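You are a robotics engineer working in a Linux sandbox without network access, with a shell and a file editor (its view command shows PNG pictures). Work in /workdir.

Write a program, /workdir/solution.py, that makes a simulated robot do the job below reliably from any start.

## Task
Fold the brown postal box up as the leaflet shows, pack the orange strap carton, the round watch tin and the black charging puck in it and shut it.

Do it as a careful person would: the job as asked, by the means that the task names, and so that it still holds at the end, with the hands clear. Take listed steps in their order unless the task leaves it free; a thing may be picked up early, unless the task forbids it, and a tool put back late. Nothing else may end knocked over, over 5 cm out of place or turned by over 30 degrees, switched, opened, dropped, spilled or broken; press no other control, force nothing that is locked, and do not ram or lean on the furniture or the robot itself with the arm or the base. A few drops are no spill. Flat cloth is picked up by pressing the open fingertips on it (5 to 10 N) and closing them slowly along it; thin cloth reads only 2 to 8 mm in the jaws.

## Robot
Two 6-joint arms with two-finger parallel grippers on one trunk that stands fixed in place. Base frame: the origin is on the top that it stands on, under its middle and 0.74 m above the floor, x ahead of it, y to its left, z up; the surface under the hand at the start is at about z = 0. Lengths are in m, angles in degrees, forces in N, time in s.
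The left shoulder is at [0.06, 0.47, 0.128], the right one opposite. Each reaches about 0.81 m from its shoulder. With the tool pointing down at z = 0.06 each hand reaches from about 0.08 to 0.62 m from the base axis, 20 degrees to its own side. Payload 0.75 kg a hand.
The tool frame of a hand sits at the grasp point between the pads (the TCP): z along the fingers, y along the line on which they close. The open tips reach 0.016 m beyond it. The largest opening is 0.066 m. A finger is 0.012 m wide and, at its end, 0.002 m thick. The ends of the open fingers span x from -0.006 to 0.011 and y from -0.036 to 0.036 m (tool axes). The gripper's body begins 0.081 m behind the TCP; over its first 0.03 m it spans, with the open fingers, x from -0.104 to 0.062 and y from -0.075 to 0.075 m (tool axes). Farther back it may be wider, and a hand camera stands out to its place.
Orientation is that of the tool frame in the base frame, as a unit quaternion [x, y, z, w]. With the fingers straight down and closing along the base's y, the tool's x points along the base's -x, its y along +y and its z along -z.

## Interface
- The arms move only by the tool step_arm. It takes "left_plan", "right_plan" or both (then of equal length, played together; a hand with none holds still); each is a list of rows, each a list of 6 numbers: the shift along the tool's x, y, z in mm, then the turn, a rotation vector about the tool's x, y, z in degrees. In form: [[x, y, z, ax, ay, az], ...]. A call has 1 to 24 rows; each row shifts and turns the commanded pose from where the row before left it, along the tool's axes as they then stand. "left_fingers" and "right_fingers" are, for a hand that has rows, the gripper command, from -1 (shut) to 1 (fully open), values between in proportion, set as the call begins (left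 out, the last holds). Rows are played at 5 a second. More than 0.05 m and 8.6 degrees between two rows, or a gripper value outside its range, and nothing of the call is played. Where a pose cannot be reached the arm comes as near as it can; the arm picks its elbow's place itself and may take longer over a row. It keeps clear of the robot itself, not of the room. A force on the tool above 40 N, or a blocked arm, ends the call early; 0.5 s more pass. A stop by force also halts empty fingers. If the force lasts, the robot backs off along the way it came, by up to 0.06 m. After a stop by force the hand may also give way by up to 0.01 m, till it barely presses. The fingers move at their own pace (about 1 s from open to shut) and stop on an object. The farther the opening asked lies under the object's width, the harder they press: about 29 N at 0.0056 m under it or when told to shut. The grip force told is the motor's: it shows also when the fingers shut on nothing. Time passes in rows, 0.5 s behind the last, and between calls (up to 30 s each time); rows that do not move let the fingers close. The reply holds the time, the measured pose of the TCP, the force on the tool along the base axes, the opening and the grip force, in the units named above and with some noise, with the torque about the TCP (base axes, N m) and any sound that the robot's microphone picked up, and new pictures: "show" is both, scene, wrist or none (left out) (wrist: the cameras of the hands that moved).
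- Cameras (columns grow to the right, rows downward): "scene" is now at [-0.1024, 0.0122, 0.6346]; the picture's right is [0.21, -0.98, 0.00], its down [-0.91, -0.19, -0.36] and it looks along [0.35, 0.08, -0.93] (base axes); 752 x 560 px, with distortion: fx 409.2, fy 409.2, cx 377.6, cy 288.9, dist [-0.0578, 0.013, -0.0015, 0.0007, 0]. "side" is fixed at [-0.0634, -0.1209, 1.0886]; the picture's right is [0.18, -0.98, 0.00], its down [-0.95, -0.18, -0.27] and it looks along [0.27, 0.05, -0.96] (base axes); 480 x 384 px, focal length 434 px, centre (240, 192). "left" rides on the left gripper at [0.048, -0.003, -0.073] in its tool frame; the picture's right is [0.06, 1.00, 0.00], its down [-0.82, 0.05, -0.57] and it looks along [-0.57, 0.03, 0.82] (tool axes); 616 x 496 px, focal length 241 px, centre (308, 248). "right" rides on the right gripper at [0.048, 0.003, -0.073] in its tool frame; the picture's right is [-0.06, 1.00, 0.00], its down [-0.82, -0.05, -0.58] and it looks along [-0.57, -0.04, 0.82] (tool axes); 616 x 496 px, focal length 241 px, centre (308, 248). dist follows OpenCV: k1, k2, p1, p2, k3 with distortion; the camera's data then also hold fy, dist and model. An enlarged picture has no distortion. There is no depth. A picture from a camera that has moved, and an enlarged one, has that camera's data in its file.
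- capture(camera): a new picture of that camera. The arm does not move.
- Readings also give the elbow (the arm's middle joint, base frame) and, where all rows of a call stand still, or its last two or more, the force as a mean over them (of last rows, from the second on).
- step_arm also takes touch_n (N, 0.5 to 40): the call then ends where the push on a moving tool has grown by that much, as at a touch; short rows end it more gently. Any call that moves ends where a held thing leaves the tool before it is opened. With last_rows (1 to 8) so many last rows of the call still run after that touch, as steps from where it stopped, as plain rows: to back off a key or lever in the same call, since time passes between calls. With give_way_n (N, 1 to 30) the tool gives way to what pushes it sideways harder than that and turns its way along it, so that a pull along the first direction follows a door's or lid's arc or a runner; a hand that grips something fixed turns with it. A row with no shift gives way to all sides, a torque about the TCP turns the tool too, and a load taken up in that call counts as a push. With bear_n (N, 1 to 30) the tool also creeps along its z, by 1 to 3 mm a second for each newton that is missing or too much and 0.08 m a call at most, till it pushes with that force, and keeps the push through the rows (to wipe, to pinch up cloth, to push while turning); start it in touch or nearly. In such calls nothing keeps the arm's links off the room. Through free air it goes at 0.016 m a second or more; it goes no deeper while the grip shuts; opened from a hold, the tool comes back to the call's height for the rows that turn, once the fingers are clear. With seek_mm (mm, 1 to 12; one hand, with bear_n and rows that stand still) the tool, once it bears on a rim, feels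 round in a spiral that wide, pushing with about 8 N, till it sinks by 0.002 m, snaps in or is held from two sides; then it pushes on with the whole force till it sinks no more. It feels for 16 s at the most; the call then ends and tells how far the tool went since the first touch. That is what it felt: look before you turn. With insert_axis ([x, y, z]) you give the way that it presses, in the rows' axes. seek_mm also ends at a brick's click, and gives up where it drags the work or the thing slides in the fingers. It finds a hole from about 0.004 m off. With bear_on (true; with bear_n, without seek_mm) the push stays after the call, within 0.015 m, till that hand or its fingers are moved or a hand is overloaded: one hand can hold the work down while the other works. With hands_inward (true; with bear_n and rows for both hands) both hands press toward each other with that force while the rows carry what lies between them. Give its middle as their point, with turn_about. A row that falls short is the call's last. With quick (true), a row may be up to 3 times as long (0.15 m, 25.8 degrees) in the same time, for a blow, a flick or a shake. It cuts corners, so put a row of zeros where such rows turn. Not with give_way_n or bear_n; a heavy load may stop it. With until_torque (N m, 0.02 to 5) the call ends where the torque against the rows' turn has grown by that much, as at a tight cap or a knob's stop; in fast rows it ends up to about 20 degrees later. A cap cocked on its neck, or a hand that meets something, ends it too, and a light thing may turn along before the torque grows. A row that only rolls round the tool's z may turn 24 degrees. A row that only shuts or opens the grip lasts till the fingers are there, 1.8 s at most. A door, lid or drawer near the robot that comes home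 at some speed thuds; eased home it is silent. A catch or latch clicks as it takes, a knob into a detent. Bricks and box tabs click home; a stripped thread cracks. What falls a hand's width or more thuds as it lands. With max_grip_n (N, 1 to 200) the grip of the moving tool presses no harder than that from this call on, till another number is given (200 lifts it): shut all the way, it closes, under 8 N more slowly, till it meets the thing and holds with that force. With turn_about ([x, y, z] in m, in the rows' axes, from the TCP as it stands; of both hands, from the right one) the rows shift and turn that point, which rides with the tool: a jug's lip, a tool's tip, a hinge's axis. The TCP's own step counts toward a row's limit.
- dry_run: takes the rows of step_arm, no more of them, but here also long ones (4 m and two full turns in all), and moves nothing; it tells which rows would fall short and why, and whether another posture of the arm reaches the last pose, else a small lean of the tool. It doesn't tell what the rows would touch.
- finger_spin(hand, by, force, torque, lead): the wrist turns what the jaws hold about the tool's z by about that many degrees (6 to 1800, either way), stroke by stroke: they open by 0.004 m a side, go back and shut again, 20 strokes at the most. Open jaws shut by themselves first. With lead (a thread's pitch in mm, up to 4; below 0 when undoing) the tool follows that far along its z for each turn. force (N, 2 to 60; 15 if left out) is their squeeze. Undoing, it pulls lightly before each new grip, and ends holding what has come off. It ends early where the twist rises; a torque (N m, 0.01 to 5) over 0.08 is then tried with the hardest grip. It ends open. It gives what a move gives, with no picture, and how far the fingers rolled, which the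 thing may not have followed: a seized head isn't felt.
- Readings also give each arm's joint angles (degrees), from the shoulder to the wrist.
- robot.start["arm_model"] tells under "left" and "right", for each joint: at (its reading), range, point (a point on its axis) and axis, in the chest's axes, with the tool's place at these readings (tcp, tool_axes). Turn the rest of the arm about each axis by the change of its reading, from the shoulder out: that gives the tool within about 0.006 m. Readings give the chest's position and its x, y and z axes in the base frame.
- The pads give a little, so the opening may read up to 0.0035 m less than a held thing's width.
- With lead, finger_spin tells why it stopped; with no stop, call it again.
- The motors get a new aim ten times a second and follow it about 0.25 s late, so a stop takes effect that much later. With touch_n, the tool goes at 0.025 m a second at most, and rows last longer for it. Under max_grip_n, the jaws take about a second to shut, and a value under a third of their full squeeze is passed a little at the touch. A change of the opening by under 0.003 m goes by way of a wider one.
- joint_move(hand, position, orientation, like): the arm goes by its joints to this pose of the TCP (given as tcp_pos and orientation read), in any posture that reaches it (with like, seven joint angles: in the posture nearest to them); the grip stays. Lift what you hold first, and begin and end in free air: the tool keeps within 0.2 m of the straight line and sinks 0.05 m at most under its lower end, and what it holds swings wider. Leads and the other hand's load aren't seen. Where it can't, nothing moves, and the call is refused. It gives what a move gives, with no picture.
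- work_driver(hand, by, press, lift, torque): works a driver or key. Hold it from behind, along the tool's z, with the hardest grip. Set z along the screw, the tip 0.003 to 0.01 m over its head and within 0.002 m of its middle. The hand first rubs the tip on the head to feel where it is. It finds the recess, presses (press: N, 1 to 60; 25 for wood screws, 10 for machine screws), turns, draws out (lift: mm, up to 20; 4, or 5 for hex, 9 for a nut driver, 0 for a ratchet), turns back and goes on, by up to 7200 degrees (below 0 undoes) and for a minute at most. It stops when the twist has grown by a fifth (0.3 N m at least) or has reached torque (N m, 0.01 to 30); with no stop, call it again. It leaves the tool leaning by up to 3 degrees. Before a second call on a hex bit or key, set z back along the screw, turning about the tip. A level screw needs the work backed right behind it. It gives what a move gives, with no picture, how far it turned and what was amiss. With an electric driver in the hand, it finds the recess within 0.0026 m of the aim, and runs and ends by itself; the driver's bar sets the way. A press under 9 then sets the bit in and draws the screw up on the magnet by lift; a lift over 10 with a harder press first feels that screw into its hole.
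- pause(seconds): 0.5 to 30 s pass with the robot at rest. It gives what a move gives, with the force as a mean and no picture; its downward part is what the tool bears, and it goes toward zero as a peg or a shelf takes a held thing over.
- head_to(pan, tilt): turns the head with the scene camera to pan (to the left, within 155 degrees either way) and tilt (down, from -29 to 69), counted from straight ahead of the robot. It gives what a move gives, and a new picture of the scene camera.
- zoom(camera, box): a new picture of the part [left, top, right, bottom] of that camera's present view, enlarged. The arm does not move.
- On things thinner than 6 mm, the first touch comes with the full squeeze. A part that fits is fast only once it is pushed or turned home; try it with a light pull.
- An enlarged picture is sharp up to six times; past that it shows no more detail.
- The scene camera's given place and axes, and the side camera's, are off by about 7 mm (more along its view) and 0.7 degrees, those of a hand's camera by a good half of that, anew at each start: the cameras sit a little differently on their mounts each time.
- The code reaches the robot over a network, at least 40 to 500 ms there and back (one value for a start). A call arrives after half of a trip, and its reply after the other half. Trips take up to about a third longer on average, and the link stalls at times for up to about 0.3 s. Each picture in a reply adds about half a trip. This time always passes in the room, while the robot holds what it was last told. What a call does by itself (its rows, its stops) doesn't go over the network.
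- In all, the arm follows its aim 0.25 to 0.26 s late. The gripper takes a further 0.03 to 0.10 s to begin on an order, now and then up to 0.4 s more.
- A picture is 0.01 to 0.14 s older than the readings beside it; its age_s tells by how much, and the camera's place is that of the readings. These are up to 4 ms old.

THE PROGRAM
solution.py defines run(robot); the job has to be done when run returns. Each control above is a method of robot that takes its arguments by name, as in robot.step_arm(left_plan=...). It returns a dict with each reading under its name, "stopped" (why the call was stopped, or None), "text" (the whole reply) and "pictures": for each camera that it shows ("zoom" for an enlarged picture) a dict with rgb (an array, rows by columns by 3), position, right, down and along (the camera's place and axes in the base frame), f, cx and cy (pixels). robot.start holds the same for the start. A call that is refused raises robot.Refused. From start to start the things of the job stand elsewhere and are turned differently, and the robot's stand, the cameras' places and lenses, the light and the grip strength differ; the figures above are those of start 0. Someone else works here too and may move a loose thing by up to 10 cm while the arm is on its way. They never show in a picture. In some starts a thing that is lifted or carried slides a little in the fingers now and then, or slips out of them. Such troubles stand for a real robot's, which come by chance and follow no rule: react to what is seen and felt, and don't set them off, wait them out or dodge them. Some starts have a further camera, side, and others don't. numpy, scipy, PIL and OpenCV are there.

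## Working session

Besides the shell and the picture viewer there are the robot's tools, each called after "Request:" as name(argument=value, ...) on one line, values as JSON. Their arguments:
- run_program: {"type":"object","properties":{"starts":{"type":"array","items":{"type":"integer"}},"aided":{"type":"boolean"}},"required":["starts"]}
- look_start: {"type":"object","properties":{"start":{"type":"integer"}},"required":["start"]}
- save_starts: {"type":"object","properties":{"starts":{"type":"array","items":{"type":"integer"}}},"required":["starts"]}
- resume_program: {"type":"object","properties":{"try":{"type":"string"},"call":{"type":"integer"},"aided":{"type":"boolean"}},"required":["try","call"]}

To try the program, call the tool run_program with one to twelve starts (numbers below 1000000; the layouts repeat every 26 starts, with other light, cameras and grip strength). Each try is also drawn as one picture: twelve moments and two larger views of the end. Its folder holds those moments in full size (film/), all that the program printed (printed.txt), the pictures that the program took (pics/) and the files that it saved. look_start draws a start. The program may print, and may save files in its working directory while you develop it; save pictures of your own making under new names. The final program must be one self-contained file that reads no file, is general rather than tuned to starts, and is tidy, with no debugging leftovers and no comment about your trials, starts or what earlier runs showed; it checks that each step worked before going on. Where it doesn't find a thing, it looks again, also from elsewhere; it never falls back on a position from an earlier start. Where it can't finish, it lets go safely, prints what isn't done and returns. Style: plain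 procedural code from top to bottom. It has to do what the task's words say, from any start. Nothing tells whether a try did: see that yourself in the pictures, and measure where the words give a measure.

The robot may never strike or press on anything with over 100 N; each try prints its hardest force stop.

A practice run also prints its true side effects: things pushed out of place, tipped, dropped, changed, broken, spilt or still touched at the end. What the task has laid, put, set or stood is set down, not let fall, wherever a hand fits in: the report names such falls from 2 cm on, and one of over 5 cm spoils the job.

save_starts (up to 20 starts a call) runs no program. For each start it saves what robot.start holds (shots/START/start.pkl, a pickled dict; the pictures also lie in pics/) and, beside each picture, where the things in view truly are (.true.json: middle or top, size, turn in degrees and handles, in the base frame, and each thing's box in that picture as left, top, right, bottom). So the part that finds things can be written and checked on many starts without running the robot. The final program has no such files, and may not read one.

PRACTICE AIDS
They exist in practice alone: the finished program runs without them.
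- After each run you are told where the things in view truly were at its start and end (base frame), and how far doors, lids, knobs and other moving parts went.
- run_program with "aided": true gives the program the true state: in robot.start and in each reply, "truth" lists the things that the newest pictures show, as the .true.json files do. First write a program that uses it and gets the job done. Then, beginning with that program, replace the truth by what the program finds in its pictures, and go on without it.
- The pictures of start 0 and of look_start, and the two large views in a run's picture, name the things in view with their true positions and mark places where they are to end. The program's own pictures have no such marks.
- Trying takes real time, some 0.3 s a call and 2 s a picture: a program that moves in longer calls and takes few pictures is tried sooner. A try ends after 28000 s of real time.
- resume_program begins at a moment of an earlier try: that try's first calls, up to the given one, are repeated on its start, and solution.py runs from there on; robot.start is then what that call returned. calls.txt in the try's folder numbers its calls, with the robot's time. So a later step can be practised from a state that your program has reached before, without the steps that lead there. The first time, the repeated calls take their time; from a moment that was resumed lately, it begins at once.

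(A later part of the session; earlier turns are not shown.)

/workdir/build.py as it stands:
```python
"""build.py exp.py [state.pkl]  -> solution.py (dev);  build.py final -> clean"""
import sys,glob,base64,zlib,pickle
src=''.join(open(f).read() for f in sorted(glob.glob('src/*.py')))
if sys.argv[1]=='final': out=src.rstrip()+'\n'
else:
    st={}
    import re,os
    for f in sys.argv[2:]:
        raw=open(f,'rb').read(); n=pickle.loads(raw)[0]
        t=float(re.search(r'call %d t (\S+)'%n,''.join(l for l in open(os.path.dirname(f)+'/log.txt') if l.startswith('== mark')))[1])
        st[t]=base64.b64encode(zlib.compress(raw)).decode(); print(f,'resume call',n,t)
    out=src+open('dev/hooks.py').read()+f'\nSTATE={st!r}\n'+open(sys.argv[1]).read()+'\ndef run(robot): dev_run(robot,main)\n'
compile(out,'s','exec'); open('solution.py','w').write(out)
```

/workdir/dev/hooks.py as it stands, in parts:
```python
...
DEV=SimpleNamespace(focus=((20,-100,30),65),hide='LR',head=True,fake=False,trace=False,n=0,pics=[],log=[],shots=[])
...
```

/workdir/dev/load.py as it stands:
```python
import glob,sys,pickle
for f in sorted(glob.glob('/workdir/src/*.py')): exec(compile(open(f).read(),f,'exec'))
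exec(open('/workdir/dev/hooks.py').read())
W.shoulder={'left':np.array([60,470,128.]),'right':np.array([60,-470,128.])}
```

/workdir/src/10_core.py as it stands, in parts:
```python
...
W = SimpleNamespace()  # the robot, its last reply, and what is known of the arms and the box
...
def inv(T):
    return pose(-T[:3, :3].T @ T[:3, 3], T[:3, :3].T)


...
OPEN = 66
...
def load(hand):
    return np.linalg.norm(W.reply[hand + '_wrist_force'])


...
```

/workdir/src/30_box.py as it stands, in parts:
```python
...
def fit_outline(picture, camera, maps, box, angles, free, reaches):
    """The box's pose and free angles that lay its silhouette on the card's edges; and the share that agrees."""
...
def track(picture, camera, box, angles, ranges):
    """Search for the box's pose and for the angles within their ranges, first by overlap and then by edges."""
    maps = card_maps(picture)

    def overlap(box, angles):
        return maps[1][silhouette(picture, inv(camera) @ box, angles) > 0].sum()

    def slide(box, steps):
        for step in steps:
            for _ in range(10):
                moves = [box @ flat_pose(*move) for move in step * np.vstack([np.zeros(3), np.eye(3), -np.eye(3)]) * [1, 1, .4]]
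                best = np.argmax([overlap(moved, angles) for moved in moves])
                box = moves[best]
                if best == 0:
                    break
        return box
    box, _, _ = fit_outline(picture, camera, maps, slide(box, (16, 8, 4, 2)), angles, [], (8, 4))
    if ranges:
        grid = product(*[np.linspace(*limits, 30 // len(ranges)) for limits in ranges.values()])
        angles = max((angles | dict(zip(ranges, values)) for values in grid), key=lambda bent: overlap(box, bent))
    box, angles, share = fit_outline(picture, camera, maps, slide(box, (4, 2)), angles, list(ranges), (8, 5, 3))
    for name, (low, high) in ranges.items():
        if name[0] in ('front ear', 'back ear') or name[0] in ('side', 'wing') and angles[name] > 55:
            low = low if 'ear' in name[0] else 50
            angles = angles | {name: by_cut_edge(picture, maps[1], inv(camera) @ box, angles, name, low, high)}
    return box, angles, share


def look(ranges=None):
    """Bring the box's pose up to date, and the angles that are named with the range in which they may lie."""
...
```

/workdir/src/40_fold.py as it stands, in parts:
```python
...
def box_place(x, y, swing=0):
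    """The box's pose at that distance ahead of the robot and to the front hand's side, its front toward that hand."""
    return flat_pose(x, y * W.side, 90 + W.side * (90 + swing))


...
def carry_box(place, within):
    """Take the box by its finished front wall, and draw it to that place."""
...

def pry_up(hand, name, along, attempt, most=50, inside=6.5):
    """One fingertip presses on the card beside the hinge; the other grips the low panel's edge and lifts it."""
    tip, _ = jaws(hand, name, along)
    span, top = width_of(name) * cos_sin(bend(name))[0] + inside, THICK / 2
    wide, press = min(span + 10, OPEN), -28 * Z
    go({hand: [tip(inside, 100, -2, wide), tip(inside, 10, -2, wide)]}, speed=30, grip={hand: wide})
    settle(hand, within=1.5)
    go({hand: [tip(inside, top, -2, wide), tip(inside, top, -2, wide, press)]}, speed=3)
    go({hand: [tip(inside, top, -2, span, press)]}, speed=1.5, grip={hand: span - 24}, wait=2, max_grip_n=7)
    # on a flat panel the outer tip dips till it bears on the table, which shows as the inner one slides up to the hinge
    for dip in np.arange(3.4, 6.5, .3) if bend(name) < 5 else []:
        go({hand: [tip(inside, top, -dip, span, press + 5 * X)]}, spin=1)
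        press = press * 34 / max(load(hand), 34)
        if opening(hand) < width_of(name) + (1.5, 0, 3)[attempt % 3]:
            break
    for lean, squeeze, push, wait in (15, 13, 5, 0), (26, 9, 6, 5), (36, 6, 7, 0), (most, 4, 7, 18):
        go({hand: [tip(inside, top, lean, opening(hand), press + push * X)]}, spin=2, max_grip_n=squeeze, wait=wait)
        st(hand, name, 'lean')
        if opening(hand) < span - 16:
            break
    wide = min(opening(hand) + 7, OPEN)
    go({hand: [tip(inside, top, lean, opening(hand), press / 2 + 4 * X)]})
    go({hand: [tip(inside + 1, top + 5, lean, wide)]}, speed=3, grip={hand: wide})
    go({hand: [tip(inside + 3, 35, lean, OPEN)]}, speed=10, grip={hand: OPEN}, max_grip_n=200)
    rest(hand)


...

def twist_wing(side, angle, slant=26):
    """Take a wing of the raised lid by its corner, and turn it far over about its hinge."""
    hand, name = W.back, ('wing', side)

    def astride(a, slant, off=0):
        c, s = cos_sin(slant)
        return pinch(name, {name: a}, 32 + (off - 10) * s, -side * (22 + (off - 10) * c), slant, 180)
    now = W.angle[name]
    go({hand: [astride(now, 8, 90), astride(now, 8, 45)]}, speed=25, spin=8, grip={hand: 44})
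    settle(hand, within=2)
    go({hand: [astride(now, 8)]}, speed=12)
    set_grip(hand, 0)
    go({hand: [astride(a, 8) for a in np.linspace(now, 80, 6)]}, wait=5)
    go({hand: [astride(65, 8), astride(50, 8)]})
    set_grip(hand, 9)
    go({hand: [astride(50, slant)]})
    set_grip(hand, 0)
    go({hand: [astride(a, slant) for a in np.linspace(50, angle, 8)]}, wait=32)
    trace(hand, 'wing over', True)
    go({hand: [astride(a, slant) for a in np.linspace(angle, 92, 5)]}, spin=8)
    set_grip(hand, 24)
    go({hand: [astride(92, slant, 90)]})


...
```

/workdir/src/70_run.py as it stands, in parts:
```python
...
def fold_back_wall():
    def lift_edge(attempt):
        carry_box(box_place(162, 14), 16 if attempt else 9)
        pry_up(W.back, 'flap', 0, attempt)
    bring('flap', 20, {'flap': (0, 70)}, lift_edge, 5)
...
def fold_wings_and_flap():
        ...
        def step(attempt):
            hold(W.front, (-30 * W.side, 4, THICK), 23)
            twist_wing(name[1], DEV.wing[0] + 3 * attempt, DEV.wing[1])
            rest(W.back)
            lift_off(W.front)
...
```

View /tmp/a.png

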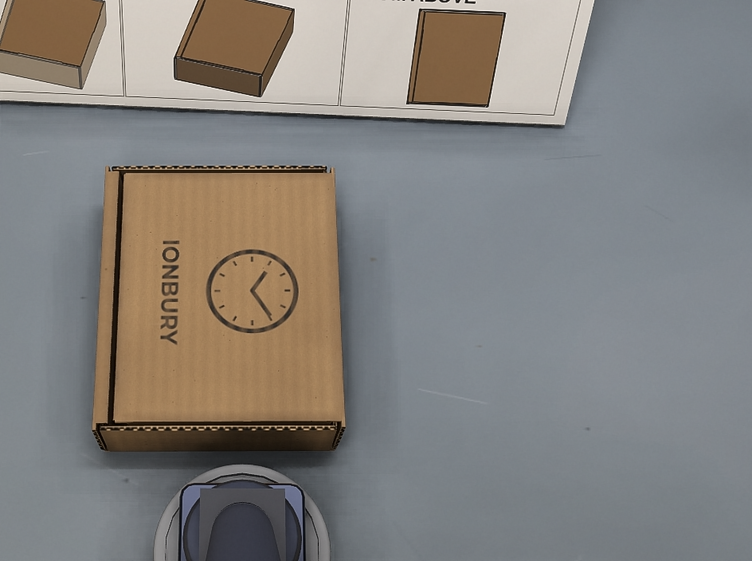

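```bash
cd /workdir; cat dev/pry.py; python3 dev/pry.py runs/061_start* | cut -c1-220
```

```text
"""pry.py run_dir : tip heights during each pry"""
exec(open('/workdir/dev/load.py').read())
import re
for d in sys.argv[1:]:
    L={e['n']:e for e in pickle.load(open(d+'/log.pkl','rb'))}; lines=open(d+'/log.txt').read().split('\n')
    for i,l in enumerate(lines):
        if not l.startswith('> pry_up'): continue
        h=l.split()[2]; n=int(l.split()[-1]); res=[x for x in lines[i:] if x.startswith(('LOOK','EXC'))][0]
        print(d[5:],l[9:40],'->',re.sub(r'.*(mv \S+).*true',r'\1',res)[:60]); o=[]
        for k in range(n+1,n+26):
            if k not in L: continue
            e=L[k]; a=e['arm'][h]
            if np.linalg.norm(a['goal'].force)<20: continue
            W.arm={h:SimpleNamespace(offset=a['offset'])}; W.reply=e['r']; T=true_pose(h); w=opening(h)
            s=np.sign(a['goal'].point[1]); pi,po=apply(T,(3.5,s*w/2,16)),apply(T,(3.5,-s*w/2,16))
            o.append('[%.1f %.1f w%.1f g%.0f]'%(pi[2],po[2],w,e['r'][h+'_finger_force']))
        print('     ',' '.join(o[:12]))
061_start28 right ('side', -1) 0 0 call 76 -> mv 6,-4,-3 L=27 
      [2.0 -0.2 w64.0 g0] [1.9 -0.3 w53.7 g7] [2.0 -0.7 w53.8 g8] [2.2 -0.6 w52.7 g4] [2.1 -0.7 w51.2 g5] [2.2 -0.7 w49.4 g7] [2.1 -0.7 w45.1 g6] [3.6 13.9 w42.8 g13] [4.6 22.6 w42.8 g8] [5.1 29.0 w42.7 g8] [5.5 37.3 w42
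061_start28 right ('side', 1) -32 0 call 13 -> mv -4,-3,2  
      [3.2 1.3 w64.5 g1] [3.3 1.7 w56.5 g7] [3.3 0.9 w56.5 g7] [3.4 0.7 w54.7 g6] [3.2 0.7 w50.9 g5] [3.4 0.8 w48.7 g7] [3.2 14.8 w46.2 g11] [3.2 22.6 w45.8 g7] [3.1 28.9 w45.5 g6] [3.0 36.6 w45.1 g5] [3.1 36.7 w45.1 g4]
061_start28 right inner 0 0 call 221 -> mv 0,5,0 I=20 
      [2.5 0.7 w59.9 g0] [2.4 0.7 w50.0 g7] [2.5 0.2 w50.0 g7] [2.4 0.0 w50.0 g7] [2.6 0.0 w46.9 g6] [3.3 15.2 w46.1 g11] [3.6 23.4 w45.7 g10] [3.6 30.1 w45.4 g4] [3.6 33.7 w45.0 g2]
061_start28 right inner 0 1 call 247 -> mv -0,3,-0 I=36 
      [2.5 0.8 w55.8 g0] [2.1 0.6 w45.4 g7] [2.8 14.0 w44.2 g11] [3.3 22.1 w43.4 g8] [3.4 27.8 w42.4 g5] [3.0 30.7 w41.5 g2] [5.1 5.1 w44.5 g0] [5.2 5.2 w44.5 g0]
061_start28 right flap 0 0 call 427 -> mv -2,-3,-1 T=87 flap=28 
      [2.3 0.3 w55.7 g2] [2.2 0.4 w45.1 g7] [2.2 -0.0 w45.0 g8] [2.1 -0.1 w45.0 g7] [2.4 -0.4 w44.9 g7] [2.4 -0.4 w44.8 g6] [2.6 -0.2 w42.4 g4] [2.2 -0.7 w41.2 g4] [2.6 -0.4 w39.7 g4] [2.5 12.8 w38.3 g11] [2.6 19.4 w38.0
061_start29 right ('side', -1) 0 0 call 42 -> mv 6,-3,-3 L=26 
      [4.0 1.9 w64.2 g1] [3.9 1.8 w54.9 g6] [4.0 1.4 w54.9 g6] [4.3 1.6 w53.8 g4] [4.1 1.3 w52.5 g4] [4.0 1.2 w50.2 g6] [4.3 1.5 w46.3 g6] [4.7 15.4 w44.7 g11] [5.0 23.7 w44.7 g10] [5.2 30.2 w44.7 g7] [5.4 38.6 w44.7 g4]
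061_start29 right ('side', 1) -32 0 call 10 -> mv -3,-2,1  
      [4.0 2.0 w64.5 g1] [4.0 2.3 w54.3 g5] [4.0 1.4 w54.3 g5] [4.2 1.4 w54.3 g5] [4.0 1.4 w51.0 g6] [4.3 1.6 w48.6 g7] [4.3 16.2 w47.1 g11] [4.6 24.2 w46.8 g9] [4.9 31.1 w46.3 g6] [5.1 39.2 w45.8 g3] [5.1 39.2 w45.8 g3]
061_start29 right inner 0 0 call 179 -> mv -0,8,0  
      [4.5 2.6 w60.3 g1] [4.4 2.9 w51.2 g6] [4.5 2.2 w51.2 g6] [4.7 2.2 w51.2 g6] [4.7 2.1 w48.1 g4] [4.7 2.0 w48.1 g4] [4.7 2.0 w48.1 g5] [4.8 2.2 w44.5 g6] [5.0 16.6 w43.4 g11] [5.2 24.3 w43.4 g10] [5.8 31.3 w43.4 g8] 
061_start29 right inner 0 1 call 205 -> mv 0,3,-0  
      [4.5 2.7 w58.0 g0] [4.4 2.8 w46.8 g7] [4.7 16.3 w45.0 g12] [5.2 24.1 w43.7 g9] [5.2 29.7 w42.1 g6] [5.1 32.2 w40.6 g4]
061_start29 right flap 0 0 call 390 -> mv 0,-2,0 T=87 flap=0 
      [2.9 0.9 w55.4 g1] [3.1 1.2 w45.2 g6] [3.0 0.3 w45.0 g6] [3.0 0.3 w45.0 g6] [3.1 0.3 w45.0 g6] [3.2 0.3 w42.9 g6] [3.2 0.3 w42.4 g5] [3.1 0.2 w40.8 g5] [3.1 0.3 w39.0 g4] [4.4 0.8 w45.8 g0]
061_start29 right flap 0 1 call 414 -> mv -1,-5,0 T=87 flap=28 
      [2.8 0.8 w55.9 g0] [3.3 1.2 w45.2 g6] [3.2 0.9 w45.0 g6] [3.2 0.7 w45.0 g6] [3.4 0.5 w44.7 g6] [3.3 0.3 w44.2 g4] [3.2 0.3 w43.7 g6] [3.2 0.3 w40.8 g6] [3.3 0.5 w38.5 g6] [3.4 13.3 w37.4 g12] [3.9 20.1 w37.2 g10] [
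061_start36 right ('side', -1) 0 0 call 42 -> mv 4,-2,-2 L=26 
      [3.9 1.9 w64.2 g1] [3.9 2.2 w52.4 g6] [4.0 1.5 w52.4 g6] [4.0 1.5 w52.4 g7] [4.1 1.3 w51.8 g6] [4.2 1.4 w48.8 g6] [4.5 16.0 w47.2 g12] [4.7 24.3 w46.8 g7] [5.1 31.0 w46.4 g6] [5.5 39.2 w45.6 g4] [5.5 39.2 w45.6 g4]
061_start36 right ('side', 1) -32 0 call 10 -> mv -4,-2,2  
      [3.9 1.7 w64.4 g1] [4.1 2.1 w54.8 g8] [4.2 1.5 w55.0 g8] [4.2 1.5 w55.0 g8] [4.2 1.3 w51.6 g7] [4.2 1.4 w46.2 g8] [4.3 15.1 w45.2 g11] [4.8 23.4 w45.2 g9] [5.0 30.2 w45.2 g5] [5.1 38.6 w45.2 g5] [5.1 38.6 w45.2 g5]
061_start36 right inner 0 0 call 178 -> mv -1,8,1 I=21 
      [4.5 2.8 w60.6 g1] [4.6 3.2 w50.0 g8] [4.7 2.2 w50.0 g8] [4.8 2.1 w49.2 g5] [4.8 2.1 w49.0 g4] [4.7 2.0 w47.8 g6] [4.8 2.2 w44.0 g6] [5.1 16.6 w43.2 g11] [5.5 24.6 w43.2 g8] [5.3 30.6 w43.2 g6] [5.6 34.5 w43.2 g5]
061_start36 right inner 0 1 call 203 -> mv 0,4,-0 I=37 
      [4.4 2.8 w57.6 g2] [4.2 2.7 w46.2 g6] [4.5 15.7 w44.8 g12] [4.6 23.5 w43.6 g7] [4.5 29.0 w42.4 g5] [4.8 32.4 w41.2 g2] [6.8 6.8 w43.8 g0] [6.8 6.8 w43.8 g0] [6.8 6.8 w43.8 g0]
061_start36 right flap 0 0 call 382 -> mv -0,0,-0 flap=0 
      [3.1 1.1 w55.4 g1] [3.2 1.5 w44.8 g5] [3.2 0.8 w44.8 g5] [3.1 0.7 w44.6 g5] [3.2 0.6 w44.6 g5] [3.2 0.5 w44.8 g5] [3.3 0.5 w43.0 g5] [3.9 0.5 w43.6 g0] [3.2 1.2 w55.4 g1] [3.3 1.4 w44.6 g5]
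061_start36 right flap 0 1 call 404 -> mv 0,-1,0 flap=0 
      [3.2 1.2 w55.4 g1] [3.3 1.4 w44.6 g5] [3.2 0.9 w44.4 g4] [3.2 0.6 w44.6 g4] [3.4 0.6 w44.6 g4] [3.4 0.6 w44.4 g4] [3.3 0.5 w41.6 g4] [3.3 0.5 w41.0 g6] [3.4 0.5 w38.6 g4] [4.5 0.5 w50.8 g0]
061_start36 right flap 0 2 call 428 -> mv -0,0,-0 flap=0 
      [3.0 1.0 w55.6 g0] [3.3 1.4 w45.2 g7] [3.1 0.8 w45.0 g6] [3.1 0.4 w45.0 g6] [3.1 0.4 w45.0 g6] [3.2 0.4 w44.4 g5] [3.1 0.3 w44.0 g3] [3.7 0.6 w42.4 g0] [3.1 1.2 w55.2 g1] [3.2 1.3 w44.4 g4]
061_start36 right flap 0 3 call 450 -> mv -0,-0,-0 flap=0 
      [3.1 1.2 w55.2 g1] [3.2 1.3 w44.4 g4] [3.1 0.8 w44.4 g5] [3.1 0.5 w44.4 g5] [3.2 0.5 w44.4 g5] [3.3 0.5 w44.4 g5] [3.3 0.5 w41.8 g5] [3.3 0.5 w41.6 g5] [3.5 0.6 w38.6 g2] [3.1 1.2 w55.4 g1]
061_start36 right flap 0 4 call 473 -> mv -0,-0,0 flap=0 
      [3.1 1.2 w55.4 g1] [3.4 1.5 w44.8 g8] [3.2 1.0 w44.6 g7] [3.1 0.6 w44.6 g7] [3.3 0.6 w44.6 g7] [3.4 0.5 w44.0 g6] [3.4 0.6 w43.6 g5] [3.4 0.5 w40.0 g5] [3.3 0.5 w39.8 g4] [3.7 0.5 w41.8 g0]
061_start38 right ('side', -1) 0 0 call 59 -> mv 7,-4,-3 L=26 
      [1.2 -0.8 w63.9 g0] [1.1 -0.8 w53.7 g6] [1.4 -1.4 w53.7 g7] [1.3 -1.3 w53.7 g7] [1.5 -1.4 w50.4 g6] [1.5 -1.3 w48.0 g6] [1.7 12.7 w45.6 g13] [2.0 20.7 w45.3 g9] [2.3 27.3 w45.3 g7] [2.3 35.6 w45.0 g5] [2.3 35.6 w45
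061_start38 right ('side', 1) -32 0 call 12 -> mv -5,-2,2 R=26 
      [1.3 -0.4 w64.2 g0] [1.3 -0.2 w52.8 g6] [1.3 -1.1 w52.8 g6] [1.4 -1.3 w52.8 g6] [1.4 -1.3 w52.8 g6] [1.7 -1.0 w46.5 g4] [1.8 12.8 w45.3 g13] [2.4 21.3 w45.3 g9] [2.2 27.4 w45.3 g7] [2.7 36.0 w45.0 g5] [2.7 36.1 w45
061_start38 right inner 0 0 call 197 -> mv 0,8,0 I=21 
      [0.4 -1.9 w60.0 g0] [0.4 -1.7 w51.3 g7] [0.8 -1.8 w51.0 g7] [0.8 -1.8 w51.0 g6] [0.9 -1.9 w47.7 g5] [0.9 -1.9 w46.5 g7] [1.6 13.3 w45.6 g12] [2.2 22.0 w45.3 g8] [2.4 28.6 w45.0 g6] [2.7 32.4 w44.7 g4]
061_start38 right inner 0 1 call 222 -> mv 1,4,-0 I=37 
      [0.8 -1.0 w56.1 g0] [0.7 -1.0 w45.6 g6] [1.3 12.3 w44.4 g11] [1.8 20.4 w43.5 g7] [1.7 26.4 w42.6 g4] [2.0 29.5 w41.7 g3] [4.9 4.9 w43.5 g0] [4.9 4.9 w43.5 g0]
061_start38 right flap 0 0 call 400 -> mv -1,-3,-0 T=86 I=93 flap=28 
      [2.0 -0.0 w55.8 g2] [2.2 0.4 w44.4 g7] [2.0 -0.2 w44.1 g6] [2.0 -0.7 w44.4 g7] [2.0 -0.7 w44.4 g6] [2.3 -0.5 w42.3 g6] [2.3 -0.6 w41.7 g5] [2.4 -0.5 w38.4 g6] [1.8 11.8 w37.5 g12] [2.0 18.6 w37.2 g8] [2.1 23.9 w37.
061_start43 right ('side', -1) 0 0 call 42 -> mv 6,-4,-4 L=26 
      [3.3 1.5 w64.4 g0] [3.2 1.3 w55.0 g6] [3.3 0.7 w55.0 g6] [3.5 0.8 w53.8 g6] [3.6 0.8 w50.3 g6] [3.5 0.8 w49.5 g5] [3.4 0.7 w48.4 g5] [3.1 14.1 w46.4 g11] [3.3 22.4 w46.0 g8] [3.4 28.9 w45.6 g5] [4.0 37.4 w45.2 g5] 
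061_start43 right ('side', 1) -32 0 call 12 -> mv -4,-2,2  
      [2.0 -0.1 w64.7 g1] [2.0 0.3 w54.2 g5] [2.2 -0.3 w54.2 g6] [2.2 -0.6 w54.2 g6] [2.2 -0.9 w52.3 g6] [2.2 -0.8 w51.9 g6] [2.2 -0.8 w48.0 g5] [2.8 13.9 w46.0 g12] [3.5 22.8 w46.0 g8] [4.1 29.6 w45.6 g6] [4.6 38.1 w45.
061_start43 right inner 0 0 call 201 -> mv 0,8,1  
      [2.7 0.6 w60.8 g1] [2.7 0.9 w51.5 g7] [2.8 0.2 w51.5 g6] [2.8 0.1 w51.5 g6] [2.9 -0.1 w50.3 g6] [2.9 -0.1 w48.4 g5] [2.9 -0.1 w47.2 g5] [3.2 15.0 w46.0 g12] [3.6 23.4 w45.6 g8] [3.5 29.8 w45.2 g5] [3.8 33.8 w44.9 g
061_start43 right inner 0 1 call 230 -> mv 1,3,0  
      [2.6 1.2 w56.6 g0] [2.7 1.2 w44.5 g6] [3.1 14.3 w43.3 g12] [3.2 21.7 w42.5 g7] [3.4 27.8 w41.7 g6] [3.7 31.1 w41.0 g3] [5.9 5.9 w44.1 g0]
061_start43 right flap 0 0 call 445 -> mv 1,-6,0 flap=1 
      [2.4 0.3 w55.8 g1] [2.6 0.6 w46.4 g6] [2.6 0.2 w46.0 g6] [2.7 0.2 w46.0 g6] [2.9 0.2 w44.9 g6] [2.9 0.3 w42.5 g5] [3.0 0.3 w41.7 g5] [2.9 0.2 w40.6 g6] [3.0 0.1 w38.2 g5] [2.9 1.2 w50.7 g0]
061_start43 right flap 0 1 call 473 -> mv -1,-5,-0 flap=28 
      [2.7 0.7 w56.2 g1] [2.7 1.0 w45.6 g6] [2.8 0.2 w45.2 g6] [2.8 0.2 w45.2 g5] [2.8 0.2 w43.7 g6] [2.7 -0.0 w41.7 g5] [2.8 0.1 w40.6 g5] [2.8 0.1 w40.2 g6] [3.0 0.2 w38.2 g5] [3.4 13.3 w37.1 g10] [3.6 19.9 w37.1 g11] 
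061_start44 right ('side', -1) 0 0 call 42 -> mv 6,-4,-3 L=26 
      [1.2 -0.7 w64.4 g0] [1.2 -0.4 w53.2 g9] [1.3 -1.0 w53.0 g9] [1.3 -1.5 w53.0 g9] [1.3 -1.5 w53.0 g9] [1.5 -1.5 w50.9 g8] [1.5 -1.5 w50.2 g6] [1.3 -1.6 w46.0 g5] [2.4 13.2 w44.6 g12] [3.0 21.7 w44.6 g10] [3.3 28.3 w4
061_start44 right ('side', 1) -32 0 call 10 -> mv -6,-3,2 R=26 
      [2.8 0.7 w64.2 g1] [2.8 1.1 w56.4 g5] [2.9 0.4 w56.4 g5] [2.8 0.1 w51.1 g6] [2.8 0.2 w50.5 g5] [2.8 0.2 w50.5 g4] [3.0 0.2 w44.6 g4] [3.4 13.8 w43.3 g12] [3.8 21.8 w43.3 g10] [3.7 27.8 w43.3 g6] [3.9 36.1 w43.3 g4]
061_start44 right inner 0 0 call 185 -> mv -2,9,1 I=20 
      [1.3 -1.0 w60.0 g0] [1.5 -0.2 w51.9 g8] [1.4 -1.2 w50.3 g9] [1.4 -1.2 w47.3 g3] [2.3 14.0 w46.2 g12] [2.6 22.6 w46.0 g9] [2.9 29.5 w45.4 g5] [3.2 33.1 w45.0 g4] [1.1 -1.0 w58.1 g1]
061_start44 right inner 0 1 call 208 -> mv 0,4,-0 I=36 
      [1.1 -1.0 w58.1 g1] [1.2 -0.5 w46.5 g9] [1.7 13.0 w45.0 g11] [2.2 21.1 w44.1 g8] [2.5 27.3 w42.6 g6] [2.7 30.1 w41.4 g3] [5.1 5.1 w44.3 g0] [5.0 5.0 w44.3 g0] [5.0 5.0 w44.3 g0]
061_start44 right flap 0 0 call 387 -> mv -2,-3,-0 T=87 flap=28 
      [2.5 0.5 w56.6 g2] [2.3 0.5 w46.2 g2] [2.5 0.4 w43.9 g6] [2.5 0.0 w43.9 g6] [2.5 -0.2 w43.9 g6] [2.4 -0.3 w43.9 g6] [2.6 -0.3 w41.4 g4] [2.6 -0.3 w40.7 g5] [2.7 -0.3 w39.0 g4] [2.4 12.2 w37.4 g11] [2.2 18.7 w37.2 g
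061_start46 right ('side', -1) 0 0 call 59 -> mv 5,-3,-3 L=27 
      [3.6 1.6 w64.2 g1] [3.8 2.0 w54.1 g9] [3.8 1.2 w54.1 g9] [3.8 1.2 w54.1 g9] [3.6 0.9 w52.6 g4] [3.8 1.1 w49.2 g5] [3.8 15.2 w46.5 g12] [4.0 23.3 w46.2 g9] [4.4 30.1 w46.0 g6] [5.0 38.7 w45.2 g4] [5.0 38.7 w45.2 g4]
061_start46 right ('side', 1) -32 0 call 11 -> mv -3,-2,2  
      [3.4 1.3 w64.2 g1] [3.3 1.5 w53.6 g8] [3.3 0.5 w53.6 g7] [3.3 0.5 w53.6 g7] [3.2 0.4 w50.9 g5] [3.3 0.3 w48.8 g5] [3.5 15.0 w47.3 g11] [3.8 23.2 w46.9 g9] [4.2 30.4 w46.5 g5] [4.8 38.7 w45.8 g3] [4.8 38.7 w45.8 g3]
061_start46 right inner 0 0 call 197 -> mv -1,6,0  
      [3.7 1.7 w60.0 g1] [3.3 1.4 w50.9 g6] [3.6 1.0 w50.9 g6] [3.6 1.0 w50.9 g5] [4.0 1.1 w48.6 g5] [3.9 1.0 w47.1 g5] [4.1 16.1 w45.8 g12] [4.5 24.2 w45.2 g11] [4.4 30.7 w44.8 g5] [4.9 34.8 w44.6 g5]
061_start46 right inner 0 1 call 224 -> mv 0,3,-0  
      [3.5 1.9 w57.8 g1] [3.6 2.0 w46.0 g6] [3.8 14.9 w44.5 g12] [3.8 22.7 w43.5 g8] [3.9 28.8 w42.6 g4] [4.3 32.1 w41.6 g2] [6.3 6.3 w43.5 g0] [6.2 6.2 w43.5 g0]
061_start46 right flap 0 0 call 405 -> mv 0,1,0 flap=0 
      [2.8 0.9 w56.0 g1] [2.8 1.2 w45.2 g5] [2.6 0.5 w45.2 g5] [2.6 0.2 w45.0 g5] [2.8 0.1 w45.2 g6] [2.8 0.1 w45.2 g6] [2.9 0.2 w43.1 g4] [4.4 0.5 w52.1 g0]
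061_start46 right flap 0 1 call 428 -> mv 0,-0,0 flap=0 
      [2.7 0.9 w55.7 g0] [2.7 1.2 w44.3 g6] [2.6 0.7 w44.3 g6] [2.7 0.2 w44.3 g6] [2.7 0.2 w44.3 g6] [2.8 0.2 w44.3 g6] [3.1 0.3 w40.9 g6] [3.0 0.2 w40.5 g6] [3.2 0.5 w38.0 g3]
061_start46 right flap 0 2 call 452 -> mv -3,-3,-1 flap=28 
      [2.8 0.9 w56.0 g1] [2.9 1.3 w44.3 g10] [2.8 0.3 w44.3 g9] [2.8 0.3 w44.3 g9] [2.9 0.2 w43.5 g7] [2.9 0.2 w43.3 g6] [3.0 0.3 w39.5 g7] [3.5 13.3 w38.2 g12] [3.8 20.5 w37.8 g11] [4.1 26.0 w37.6 g6] [4.9 33.1 w37.0 g4
061_start47 right ('side', -1) 0 0 call 59 -> mv 6,-4,-3 L=26 
      [2.5 0.2 w64.4 g1] [2.6 0.5 w55.1 g6] [2.8 0.1 w55.1 g5] [2.7 -0.2 w52.9 g5] [2.7 -0.2 w52.9 g5] [2.8 -0.0 w48.8 g8] [2.5 13.7 w45.5 g11] [2.7 21.6 w45.1 g11] [2.9 28.3 w45.1 g6] [3.2 36.8 w45.1 g6] [3.2 36.8 w45.1
061_start47 right ('side', 1) -32 0 call 12 -> mv -4,-3,2  
      [1.4 -0.5 w64.4 g1] [1.8 0.1 w54.0 g5] [1.9 -0.8 w54.0 g4] [1.9 -0.9 w54.0 g4] [1.9 -1.0 w54.0 g5] [1.9 -1.1 w51.4 g4] [1.8 -1.2 w45.9 g6] [2.5 13.5 w45.1 g11] [3.1 21.7 w45.1 g10] [3.4 28.6 w45.1 g7] [4.0 37.5 w45
061_start47 right inner 0 0 call 200 -> mv 1,8,0  
      [1.4 -0.6 w59.9 g1] [1.7 -0.1 w51.1 g8] [2.1 -0.7 w51.1 g8] [2.1 -0.7 w50.7 g7] [1.9 -1.0 w50.3 g5] [2.4 -0.7 w48.1 g5] [2.1 -0.8 w45.1 g6] [2.4 13.6 w44.0 g12] [3.0 21.9 w43.7 g9] [3.3 28.8 w43.7 g6] [3.2 32.1 w43
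061_start47 right inner 0 1 call 227 -> mv 1,2,-0  
      [1.8 -0.5 w58.5 g1] [2.0 0.1 w47.4 g7] [2.4 13.6 w45.5 g11] [2.5 21.6 w44.4 g7] [2.9 27.7 w42.9 g5] [3.0 30.5 w41.8 g2]
061_start47 right flap 0 0 call 400 -> mv -3,-5,-0 flap=28 
      [2.6 0.8 w55.9 g1] [2.3 0.7 w44.0 g6] [2.3 0.3 w43.7 g6] [2.3 0.1 w43.7 g6] [2.3 -0.1 w43.7 g6] [2.5 -0.2 w43.3 g5] [2.6 -0.1 w41.8 g7] [2.6 -0.1 w41.8 g6] [2.7 -0.1 w39.2 g6] [2.9 12.7 w37.7 g12] [3.1 19.6 w37.4 g
061_start48 right ('side', -1) 0 0 call 76 -> mv 6,-3,-3 L=26 
      [2.1 -0.2 w64.3 g0] [2.1 0.2 w53.7 g6] [2.3 -0.4 w53.7 g6] [2.3 -0.4 w53.7 g6] [2.3 -0.4 w51.5 g6] [2.5 -0.3 w47.0 g2] [2.9 13.9 w45.5 g12] [2.9 21.9 w45.2 g9] [3.4 28.6 w45.2 g6] [3.5 36.8 w45.0 g4] [3.5 36.8 w45.
061_start48 right ('side', 1) -32 0 call 13 -> mv -4,-1,2 R=26 
      [2.9 1.0 w64.5 g1] [2.9 1.4 w55.0 g6] [3.0 0.4 w55.0 g7] [3.0 0.3 w55.0 g6] [2.7 -0.0 w50.5 g6] [3.0 0.3 w48.3 g5] [2.8 14.1 w45.5 g12] [3.0 22.2 w45.5 g8] [2.9 28.4 w45.2 g6] [3.3 36.8 w45.0 g4] [3.3 36.8 w45.0 g3
061_start48 right inner 0 0 call 212 -> mv 0,9,0 I=21 
      [2.0 -0.3 w60.0 g0] [1.8 -0.2 w51.2 g5] [2.1 -0.4 w51.2 g6] [2.3 -0.4 w50.8 g6] [2.3 -0.4 w48.0 g6] [2.5 -0.2 w46.2 g5] [2.9 13.9 w43.5 g12] [3.4 22.0 w43.5 g9] [3.5 28.8 w43.5 g6] [3.7 32.6 w43.2 g4]
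061_start48 right inner 0 1 call 238 -> mv 0,5,-0 I=38 
      [2.2 0.2 w56.0 g0] [2.1 0.3 w46.2 g6] [2.6 13.8 w44.5 g13] [3.1 21.8 w43.5 g8] [3.2 27.4 w42.0 g5] [3.4 30.4 w40.8 g3] [5.4 5.4 w43.5 g0] [5.4 5.4 w43.5 g0]
061_start48 right flap 0 0 call 415 -> mv -1,-5,-0 T=85 I=94 flap=28 
      [2.8 0.9 w55.5 g1] [2.7 1.1 w44.0 g5] [2.6 0.2 w43.7 g7] [2.4 -0.1 w43.7 g6] [2.5 -0.1 w43.7 g6] [2.6 -0.3 w43.7 g6] [2.6 -0.2 w42.8 g5] [2.6 -0.2 w42.5 g6] [2.6 -0.3 w38.5 g6] [2.7 12.7 w37.5 g12] [2.8 19.4 w37.2 
061_start49 right ('side', -1) 0 0 call 58 -> mv 6,-2,-3 L=27 
      [1.6 -0.3 w64.4 g1] [1.8 0.3 w56.4 g9] [1.8 -0.6 w56.3 g9] [1.8 -0.6 w56.3 g9] [1.8 -1.1 w55.4 g6] [1.8 -1.0 w55.3 g6] [1.8 -1.0 w50.8 g4] [1.7 -1.1 w48.5 g6] [2.8 14.3 w46.7 g10] [3.4 22.9 w46.3 g9] [3.8 29.5 w45.
061_start49 right ('side', 1) -32 0 call 11 -> mv -4,-2,2 R=26 
      [3.5 1.2 w64.0 g0] [3.2 1.3 w54.0 g7] [3.4 0.8 w54.0 g7] [3.6 1.0 w47.6 g5] [3.3 14.0 w45.1 g13] [3.1 21.6 w45.2 g10] [2.8 27.9 w45.2 g7] [2.6 35.9 w45.1 g3] [2.6 35.9 w45.1 g4]
061_start49 right inner 0 0 call 197 -> mv -0,9,0 I=21 
      [2.2 0.3 w59.7 g0] [2.1 0.3 w51.2 g7] [2.5 -0.1 w50.6 g4] [2.3 -0.2 w48.2 g5] [2.5 -0.1 w46.8 g6] [3.1 14.6 w45.2 g11] [3.5 23.0 w44.9 g8] [3.8 29.9 w44.5 g6] [3.8 33.3 w44.2 g4]
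061_start49 right inner 0 1 call 222 -> mv 0,4,-0 I=39 
      [2.3 0.5 w57.7 g0] [2.3 0.6 w46.5 g7] [3.0 14.4 w44.7 g13] [3.2 22.0 w43.6 g9] [3.3 27.8 w42.0 g5] [3.5 30.5 w40.6 g2] [5.3 5.3 w43.9 g0]
061_start49 right flap 0 0 call 385 -> mv -3,-3,-0 T=84 I=95 flap=28 
      [2.3 0.4 w56.4 g1] [2.6 0.9 w43.7 g9] [2.6 0.5 w43.6 g9] [2.7 0.1 w43.6 g9] [2.7 0.1 w43.6 g9] [2.6 -0.2 w43.6 g9] [2.7 -0.2 w43.6 g9] [2.8 -0.2 w42.3 g5] [2.5 -0.5 w39.4 g5] [2.4 12.3 w38.0 g11] [2.6 19.3 w37.4 g1
061_start50 right ('side', -1) 0 0 call 76 -> mv 10,-0,-1 L=4 
      [3.6 1.4 w64.2 g1] [3.7 1.5 w54.7 g9] [3.6 0.9 w54.7 g8] [3.7 0.9 w54.3 g9] [3.8 0.9 w54.0 g7] [4.0 1.0 w51.7 g4] [3.8 1.0 w50.2 g6] [3.8 0.9 w45.6 g4] [4.9 15.7 w43.7 g12] [4.5 18.2 w32.7 g0]
061_start50 right ('side', -1) 0 1 call 100 -> mv 5,-4,-3 L=29 
      [3.7 1.6 w66.1 g0] [3.4 1.3 w54.3 g6] [3.5 0.7 w54.3 g6] [3.5 0.7 w54.3 g7] [3.6 0.7 w54.0 g5] [4.0 1.0 w50.2 g4] [3.8 1.0 w48.6 g6] [3.9 0.9 w48.6 g6] [4.1 1.0 w44.5 g5] [5.0 15.6 w43.3 g12] [5.3 23.5 w43.3 g10] [
061_start50 right ('side', 1) -32 0 call 18 -> mv -3,-2,1  
      [3.8 1.7 w64.2 g2] [3.9 2.2 w54.3 g6] [4.0 1.6 w54.3 g6] [4.1 1.6 w54.3 g6] [4.0 1.5 w47.9 g6] [4.2 15.6 w46.7 g12] [4.4 24.2 w46.4 g10] [4.7 30.5 w46.0 g5] [5.1 38.7 w45.2 g3] [5.1 38.7 w45.2 g3]
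061_start50 right inner 0 0 call 258 -> mv -0,10,0 I=21 
      [4.5 2.2 w60.4 g2] [4.5 2.7 w54.3 g7] [4.7 2.1 w53.6 g5] [4.9 2.3 w50.9 g5] [4.8 2.2 w50.5 g5] [4.9 2.3 w48.3 g6] [4.8 2.1 w46.4 g4] [4.9 16.5 w44.5 g12] [5.0 24.4 w44.1 g9] [5.3 31.1 w44.1 g7] [5.2 34.5 w43.7 g2]
061_start50 right inner 0 1 call 284 -> mv 1,5,-0  
      [4.7 3.1 w56.6 g0] [4.5 2.8 w46.4 g4] [4.5 15.8 w44.8 g12] [4.7 23.5 w43.3 g8] [5.0 29.5 w42.2 g4] [5.2 32.5 w40.7 g2]
061_start50 right flap 0 0 call 468 -> mv -0,-1,0 flap=29 
      [2.9 0.9 w56.6 g3] [2.8 1.2 w44.5 g7] [2.6 0.7 w44.1 g6] [2.6 0.4 w44.1 g7] [2.7 0.3 w44.1 g6] [2.7 -0.1 w44.1 g7] [2.7 -0.2 w44.1 g7] [3.0 0.1 w41.8 g6] [2.7 -0.2 w40.3 g6] [3.2 13.4 w38.8 g11] [3.6 20.4 w38.4 g10
061_start51 right ('side', -1) 0 0 call 74 -> mv 6,-4,-3 L=26 
      [2.5 0.7 w64.0 g0] [2.3 0.6 w54.8 g9] [2.4 0.1 w54.6 g8] [2.4 -0.2 w54.3 g8] [2.4 -0.2 w54.1 g7] [2.6 -0.2 w50.3 g7] [2.6 -0.1 w47.9 g4] [2.6 14.1 w46.4 g11] [3.0 22.3 w46.0 g10] [3.2 28.9 w45.7 g6] [3.5 36.9 w45.1
061_start51 right ('side', 1) -32 0 call 13 -> mv -4,-2,2 R=27 
      [2.0 -0.1 w64.0 g1] [1.8 0.0 w53.9 g9] [2.0 -1.0 w53.9 g10] [2.0 -1.0 w53.2 g8] [2.0 -1.0 w52.9 g7] [2.1 -0.8 w47.9 g5] [2.6 13.9 w46.5 g12] [3.0 22.0 w46.0 g11] [3.0 28.6 w45.7 g6] [3.7 37.2 w45.3 g4] [3.8 37.2 w4
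061_start51 right inner 0 0 call 216 -> mv -1,8,0 I=21 
      [2.0 0.1 w59.5 g0] [2.0 -0.2 w49.6 g8] [2.0 -0.4 w49.5 g8] [2.2 -0.7 w48.3 g4] [2.1 -0.8 w46.6 g5] [2.5 14.3 w45.3 g12] [3.1 22.6 w44.9 g9] [3.4 29.3 w44.5 g6] [3.2 32.6 w44.2 g4]
061_start51 right inner 0 1 call 239 -> mv 2,4,-0 I=38 
      [1.9 -0.0 w56.9 g0] [2.0 0.0 w46.4 g5] [2.3 13.3 w44.5 g10] [2.5 20.7 w42.9 g7] [2.9 27.2 w41.7 g4] [2.7 29.8 w40.6 g3]
061_start51 right flap 0 0 call 423 -> mv -0,-3,0 T=86 I=93 flap=29 
      [2.8 0.9 w56.5 g1] [2.4 0.8 w47.3 g3] [2.4 0.2 w45.1 g6] [2.4 -0.2 w45.3 g6] [2.4 -0.2 w45.3 g6] [2.5 -0.3 w43.9 g4] [2.4 -0.3 w41.8 g4] [2.9 -0.0 w40.5 g5] [2.8 12.9 w38.7 g10] [3.0 19.9 w38.2 g10] [3.4 25.5 w37.9
```

```bash
cd /workdir; cp -r src bak/src_0455; python3 - <<'E'
import re
p='src/40_fold.py'; s=open(p).read()
s=s.replace("def pry_up(hand, name, along, attempt, most=50, inside=6.5):","def pry_up(hand, name, along, attempt, most=50, inside=6.5, press=28):")
s=s.replace("    wide, press = min(span + 10, OPEN), -28 * Z\n","    wide, limit, press = min(span + 10, OPEN), press + 6, -press * Z\n")
s=s.replace("press = press * 34 / max(load(hand), 34)","press = press * limit / max(load(hand), limit)")
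open(p,'w').write(s)
p='src/30_box.py'; s=open(p).read()
old=s[s.index("    box, _, _ = fit_outline(picture, camera, maps, slide(box, (16, 8, 4, 2)), angles, [], (8, 4))"):s.index("    for name, (low, high) in ranges.items():")]
new='''
    def bend_and_fit(box):
        grid = product(*[np.linspace(*limits, 30 // len(ranges)) for limits in ranges.values()])
        bent = max((angles | dict(zip(ranges, values)) for values in grid), key=lambda bent: overlap(box, bent))
        return fit_outline(picture, camera, maps, slide(box, (4, 2)), bent, list(ranges), (8, 5, 3))
    # the box may have slid far, or a panel may have swung far
    slid = fit_outline(picture, camera, maps, slide(box, (16, 8, 4, 2)), angles, [], (8, 4))[0]
    box, angles, share = max(bend_and_fit(slid), bend_and_fit(box), key=lambda fit: fit[2])
'''
s=s.replace(old,new)
open(p,'w').write(s)
p='src/70_run.py'; s=open(p).read()
s=s.replace("twist_wing(name[1], DEV.wing[0] + 3 * attempt, DEV.wing[1])","twist_wing(name[1], 160 + 3 * attempt)")
s=s.replace("pry_up(W.back, 'flap', 0, attempt)","pry_up(W.back, 'flap', 0, attempt, press=DEV.press)")
open(p,'w').write(s)
p='src/40_fold.py'; s=open(p).read()
s=s.replace("def twist_wing(side, angle, slant=26):","def twist_wing(side, angle, slant=34):")
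open(p,'w').write(s)
E
cat > exp.py <<'E'
def main(robot):
    DEV.press=21
    carry_box(box_place(162, 14), 9)
    pry_up(W.back,'flap',0,0,press=DEV.press)
    look({'flap':(0,70)})
E
python3 build.py exp.py runs/061_start36/state_6.pkl
cat > dev/t_trk.py <<'E'
exec(open('/workdir/dev/load.py').read())
import time
for d in sys.argv[1:]:
    for r in pickle.load(open(d+'/shots.pkl','rb')):
        if 'fit' not in r or 'tbox' not in r: continue
        t=time.time(); b,a,sh=real_track(r['p'],r['cam'],r['box'],r['ang'],r['ranges']); b0,a0,s0=r['fit']
        e=lambda b:np.linalg.norm((inv(r['tbox'])@b)[:2,3]); ea=lambda a:max([abs(a[k]-r['tang'][k]) for k in r['ranges'] if k in r['tang']]+[0])
        if abs(e(b)-e(b0))>.7 or abs(ea(a)-ea(a0))>2 or sh<.55: print(d,r['tag'],'share %.2f->%.2f pos %.1f->%.1f ang %.0f->%.0f  %.1fs'%(s0,sh,e(b0),e(b),ea(a0),ea(a),time.time()-t),flush=True)
E
(python3 dev/t_trk.py runs/061_start48 runs/061_start44 runs/061_start43 runs/061_start50 runs/061_start28 > /tmp/trk.txt 2>&1 &)
```

```text
runs/061_start36/state_6.pkl resume call 365 625.8
```

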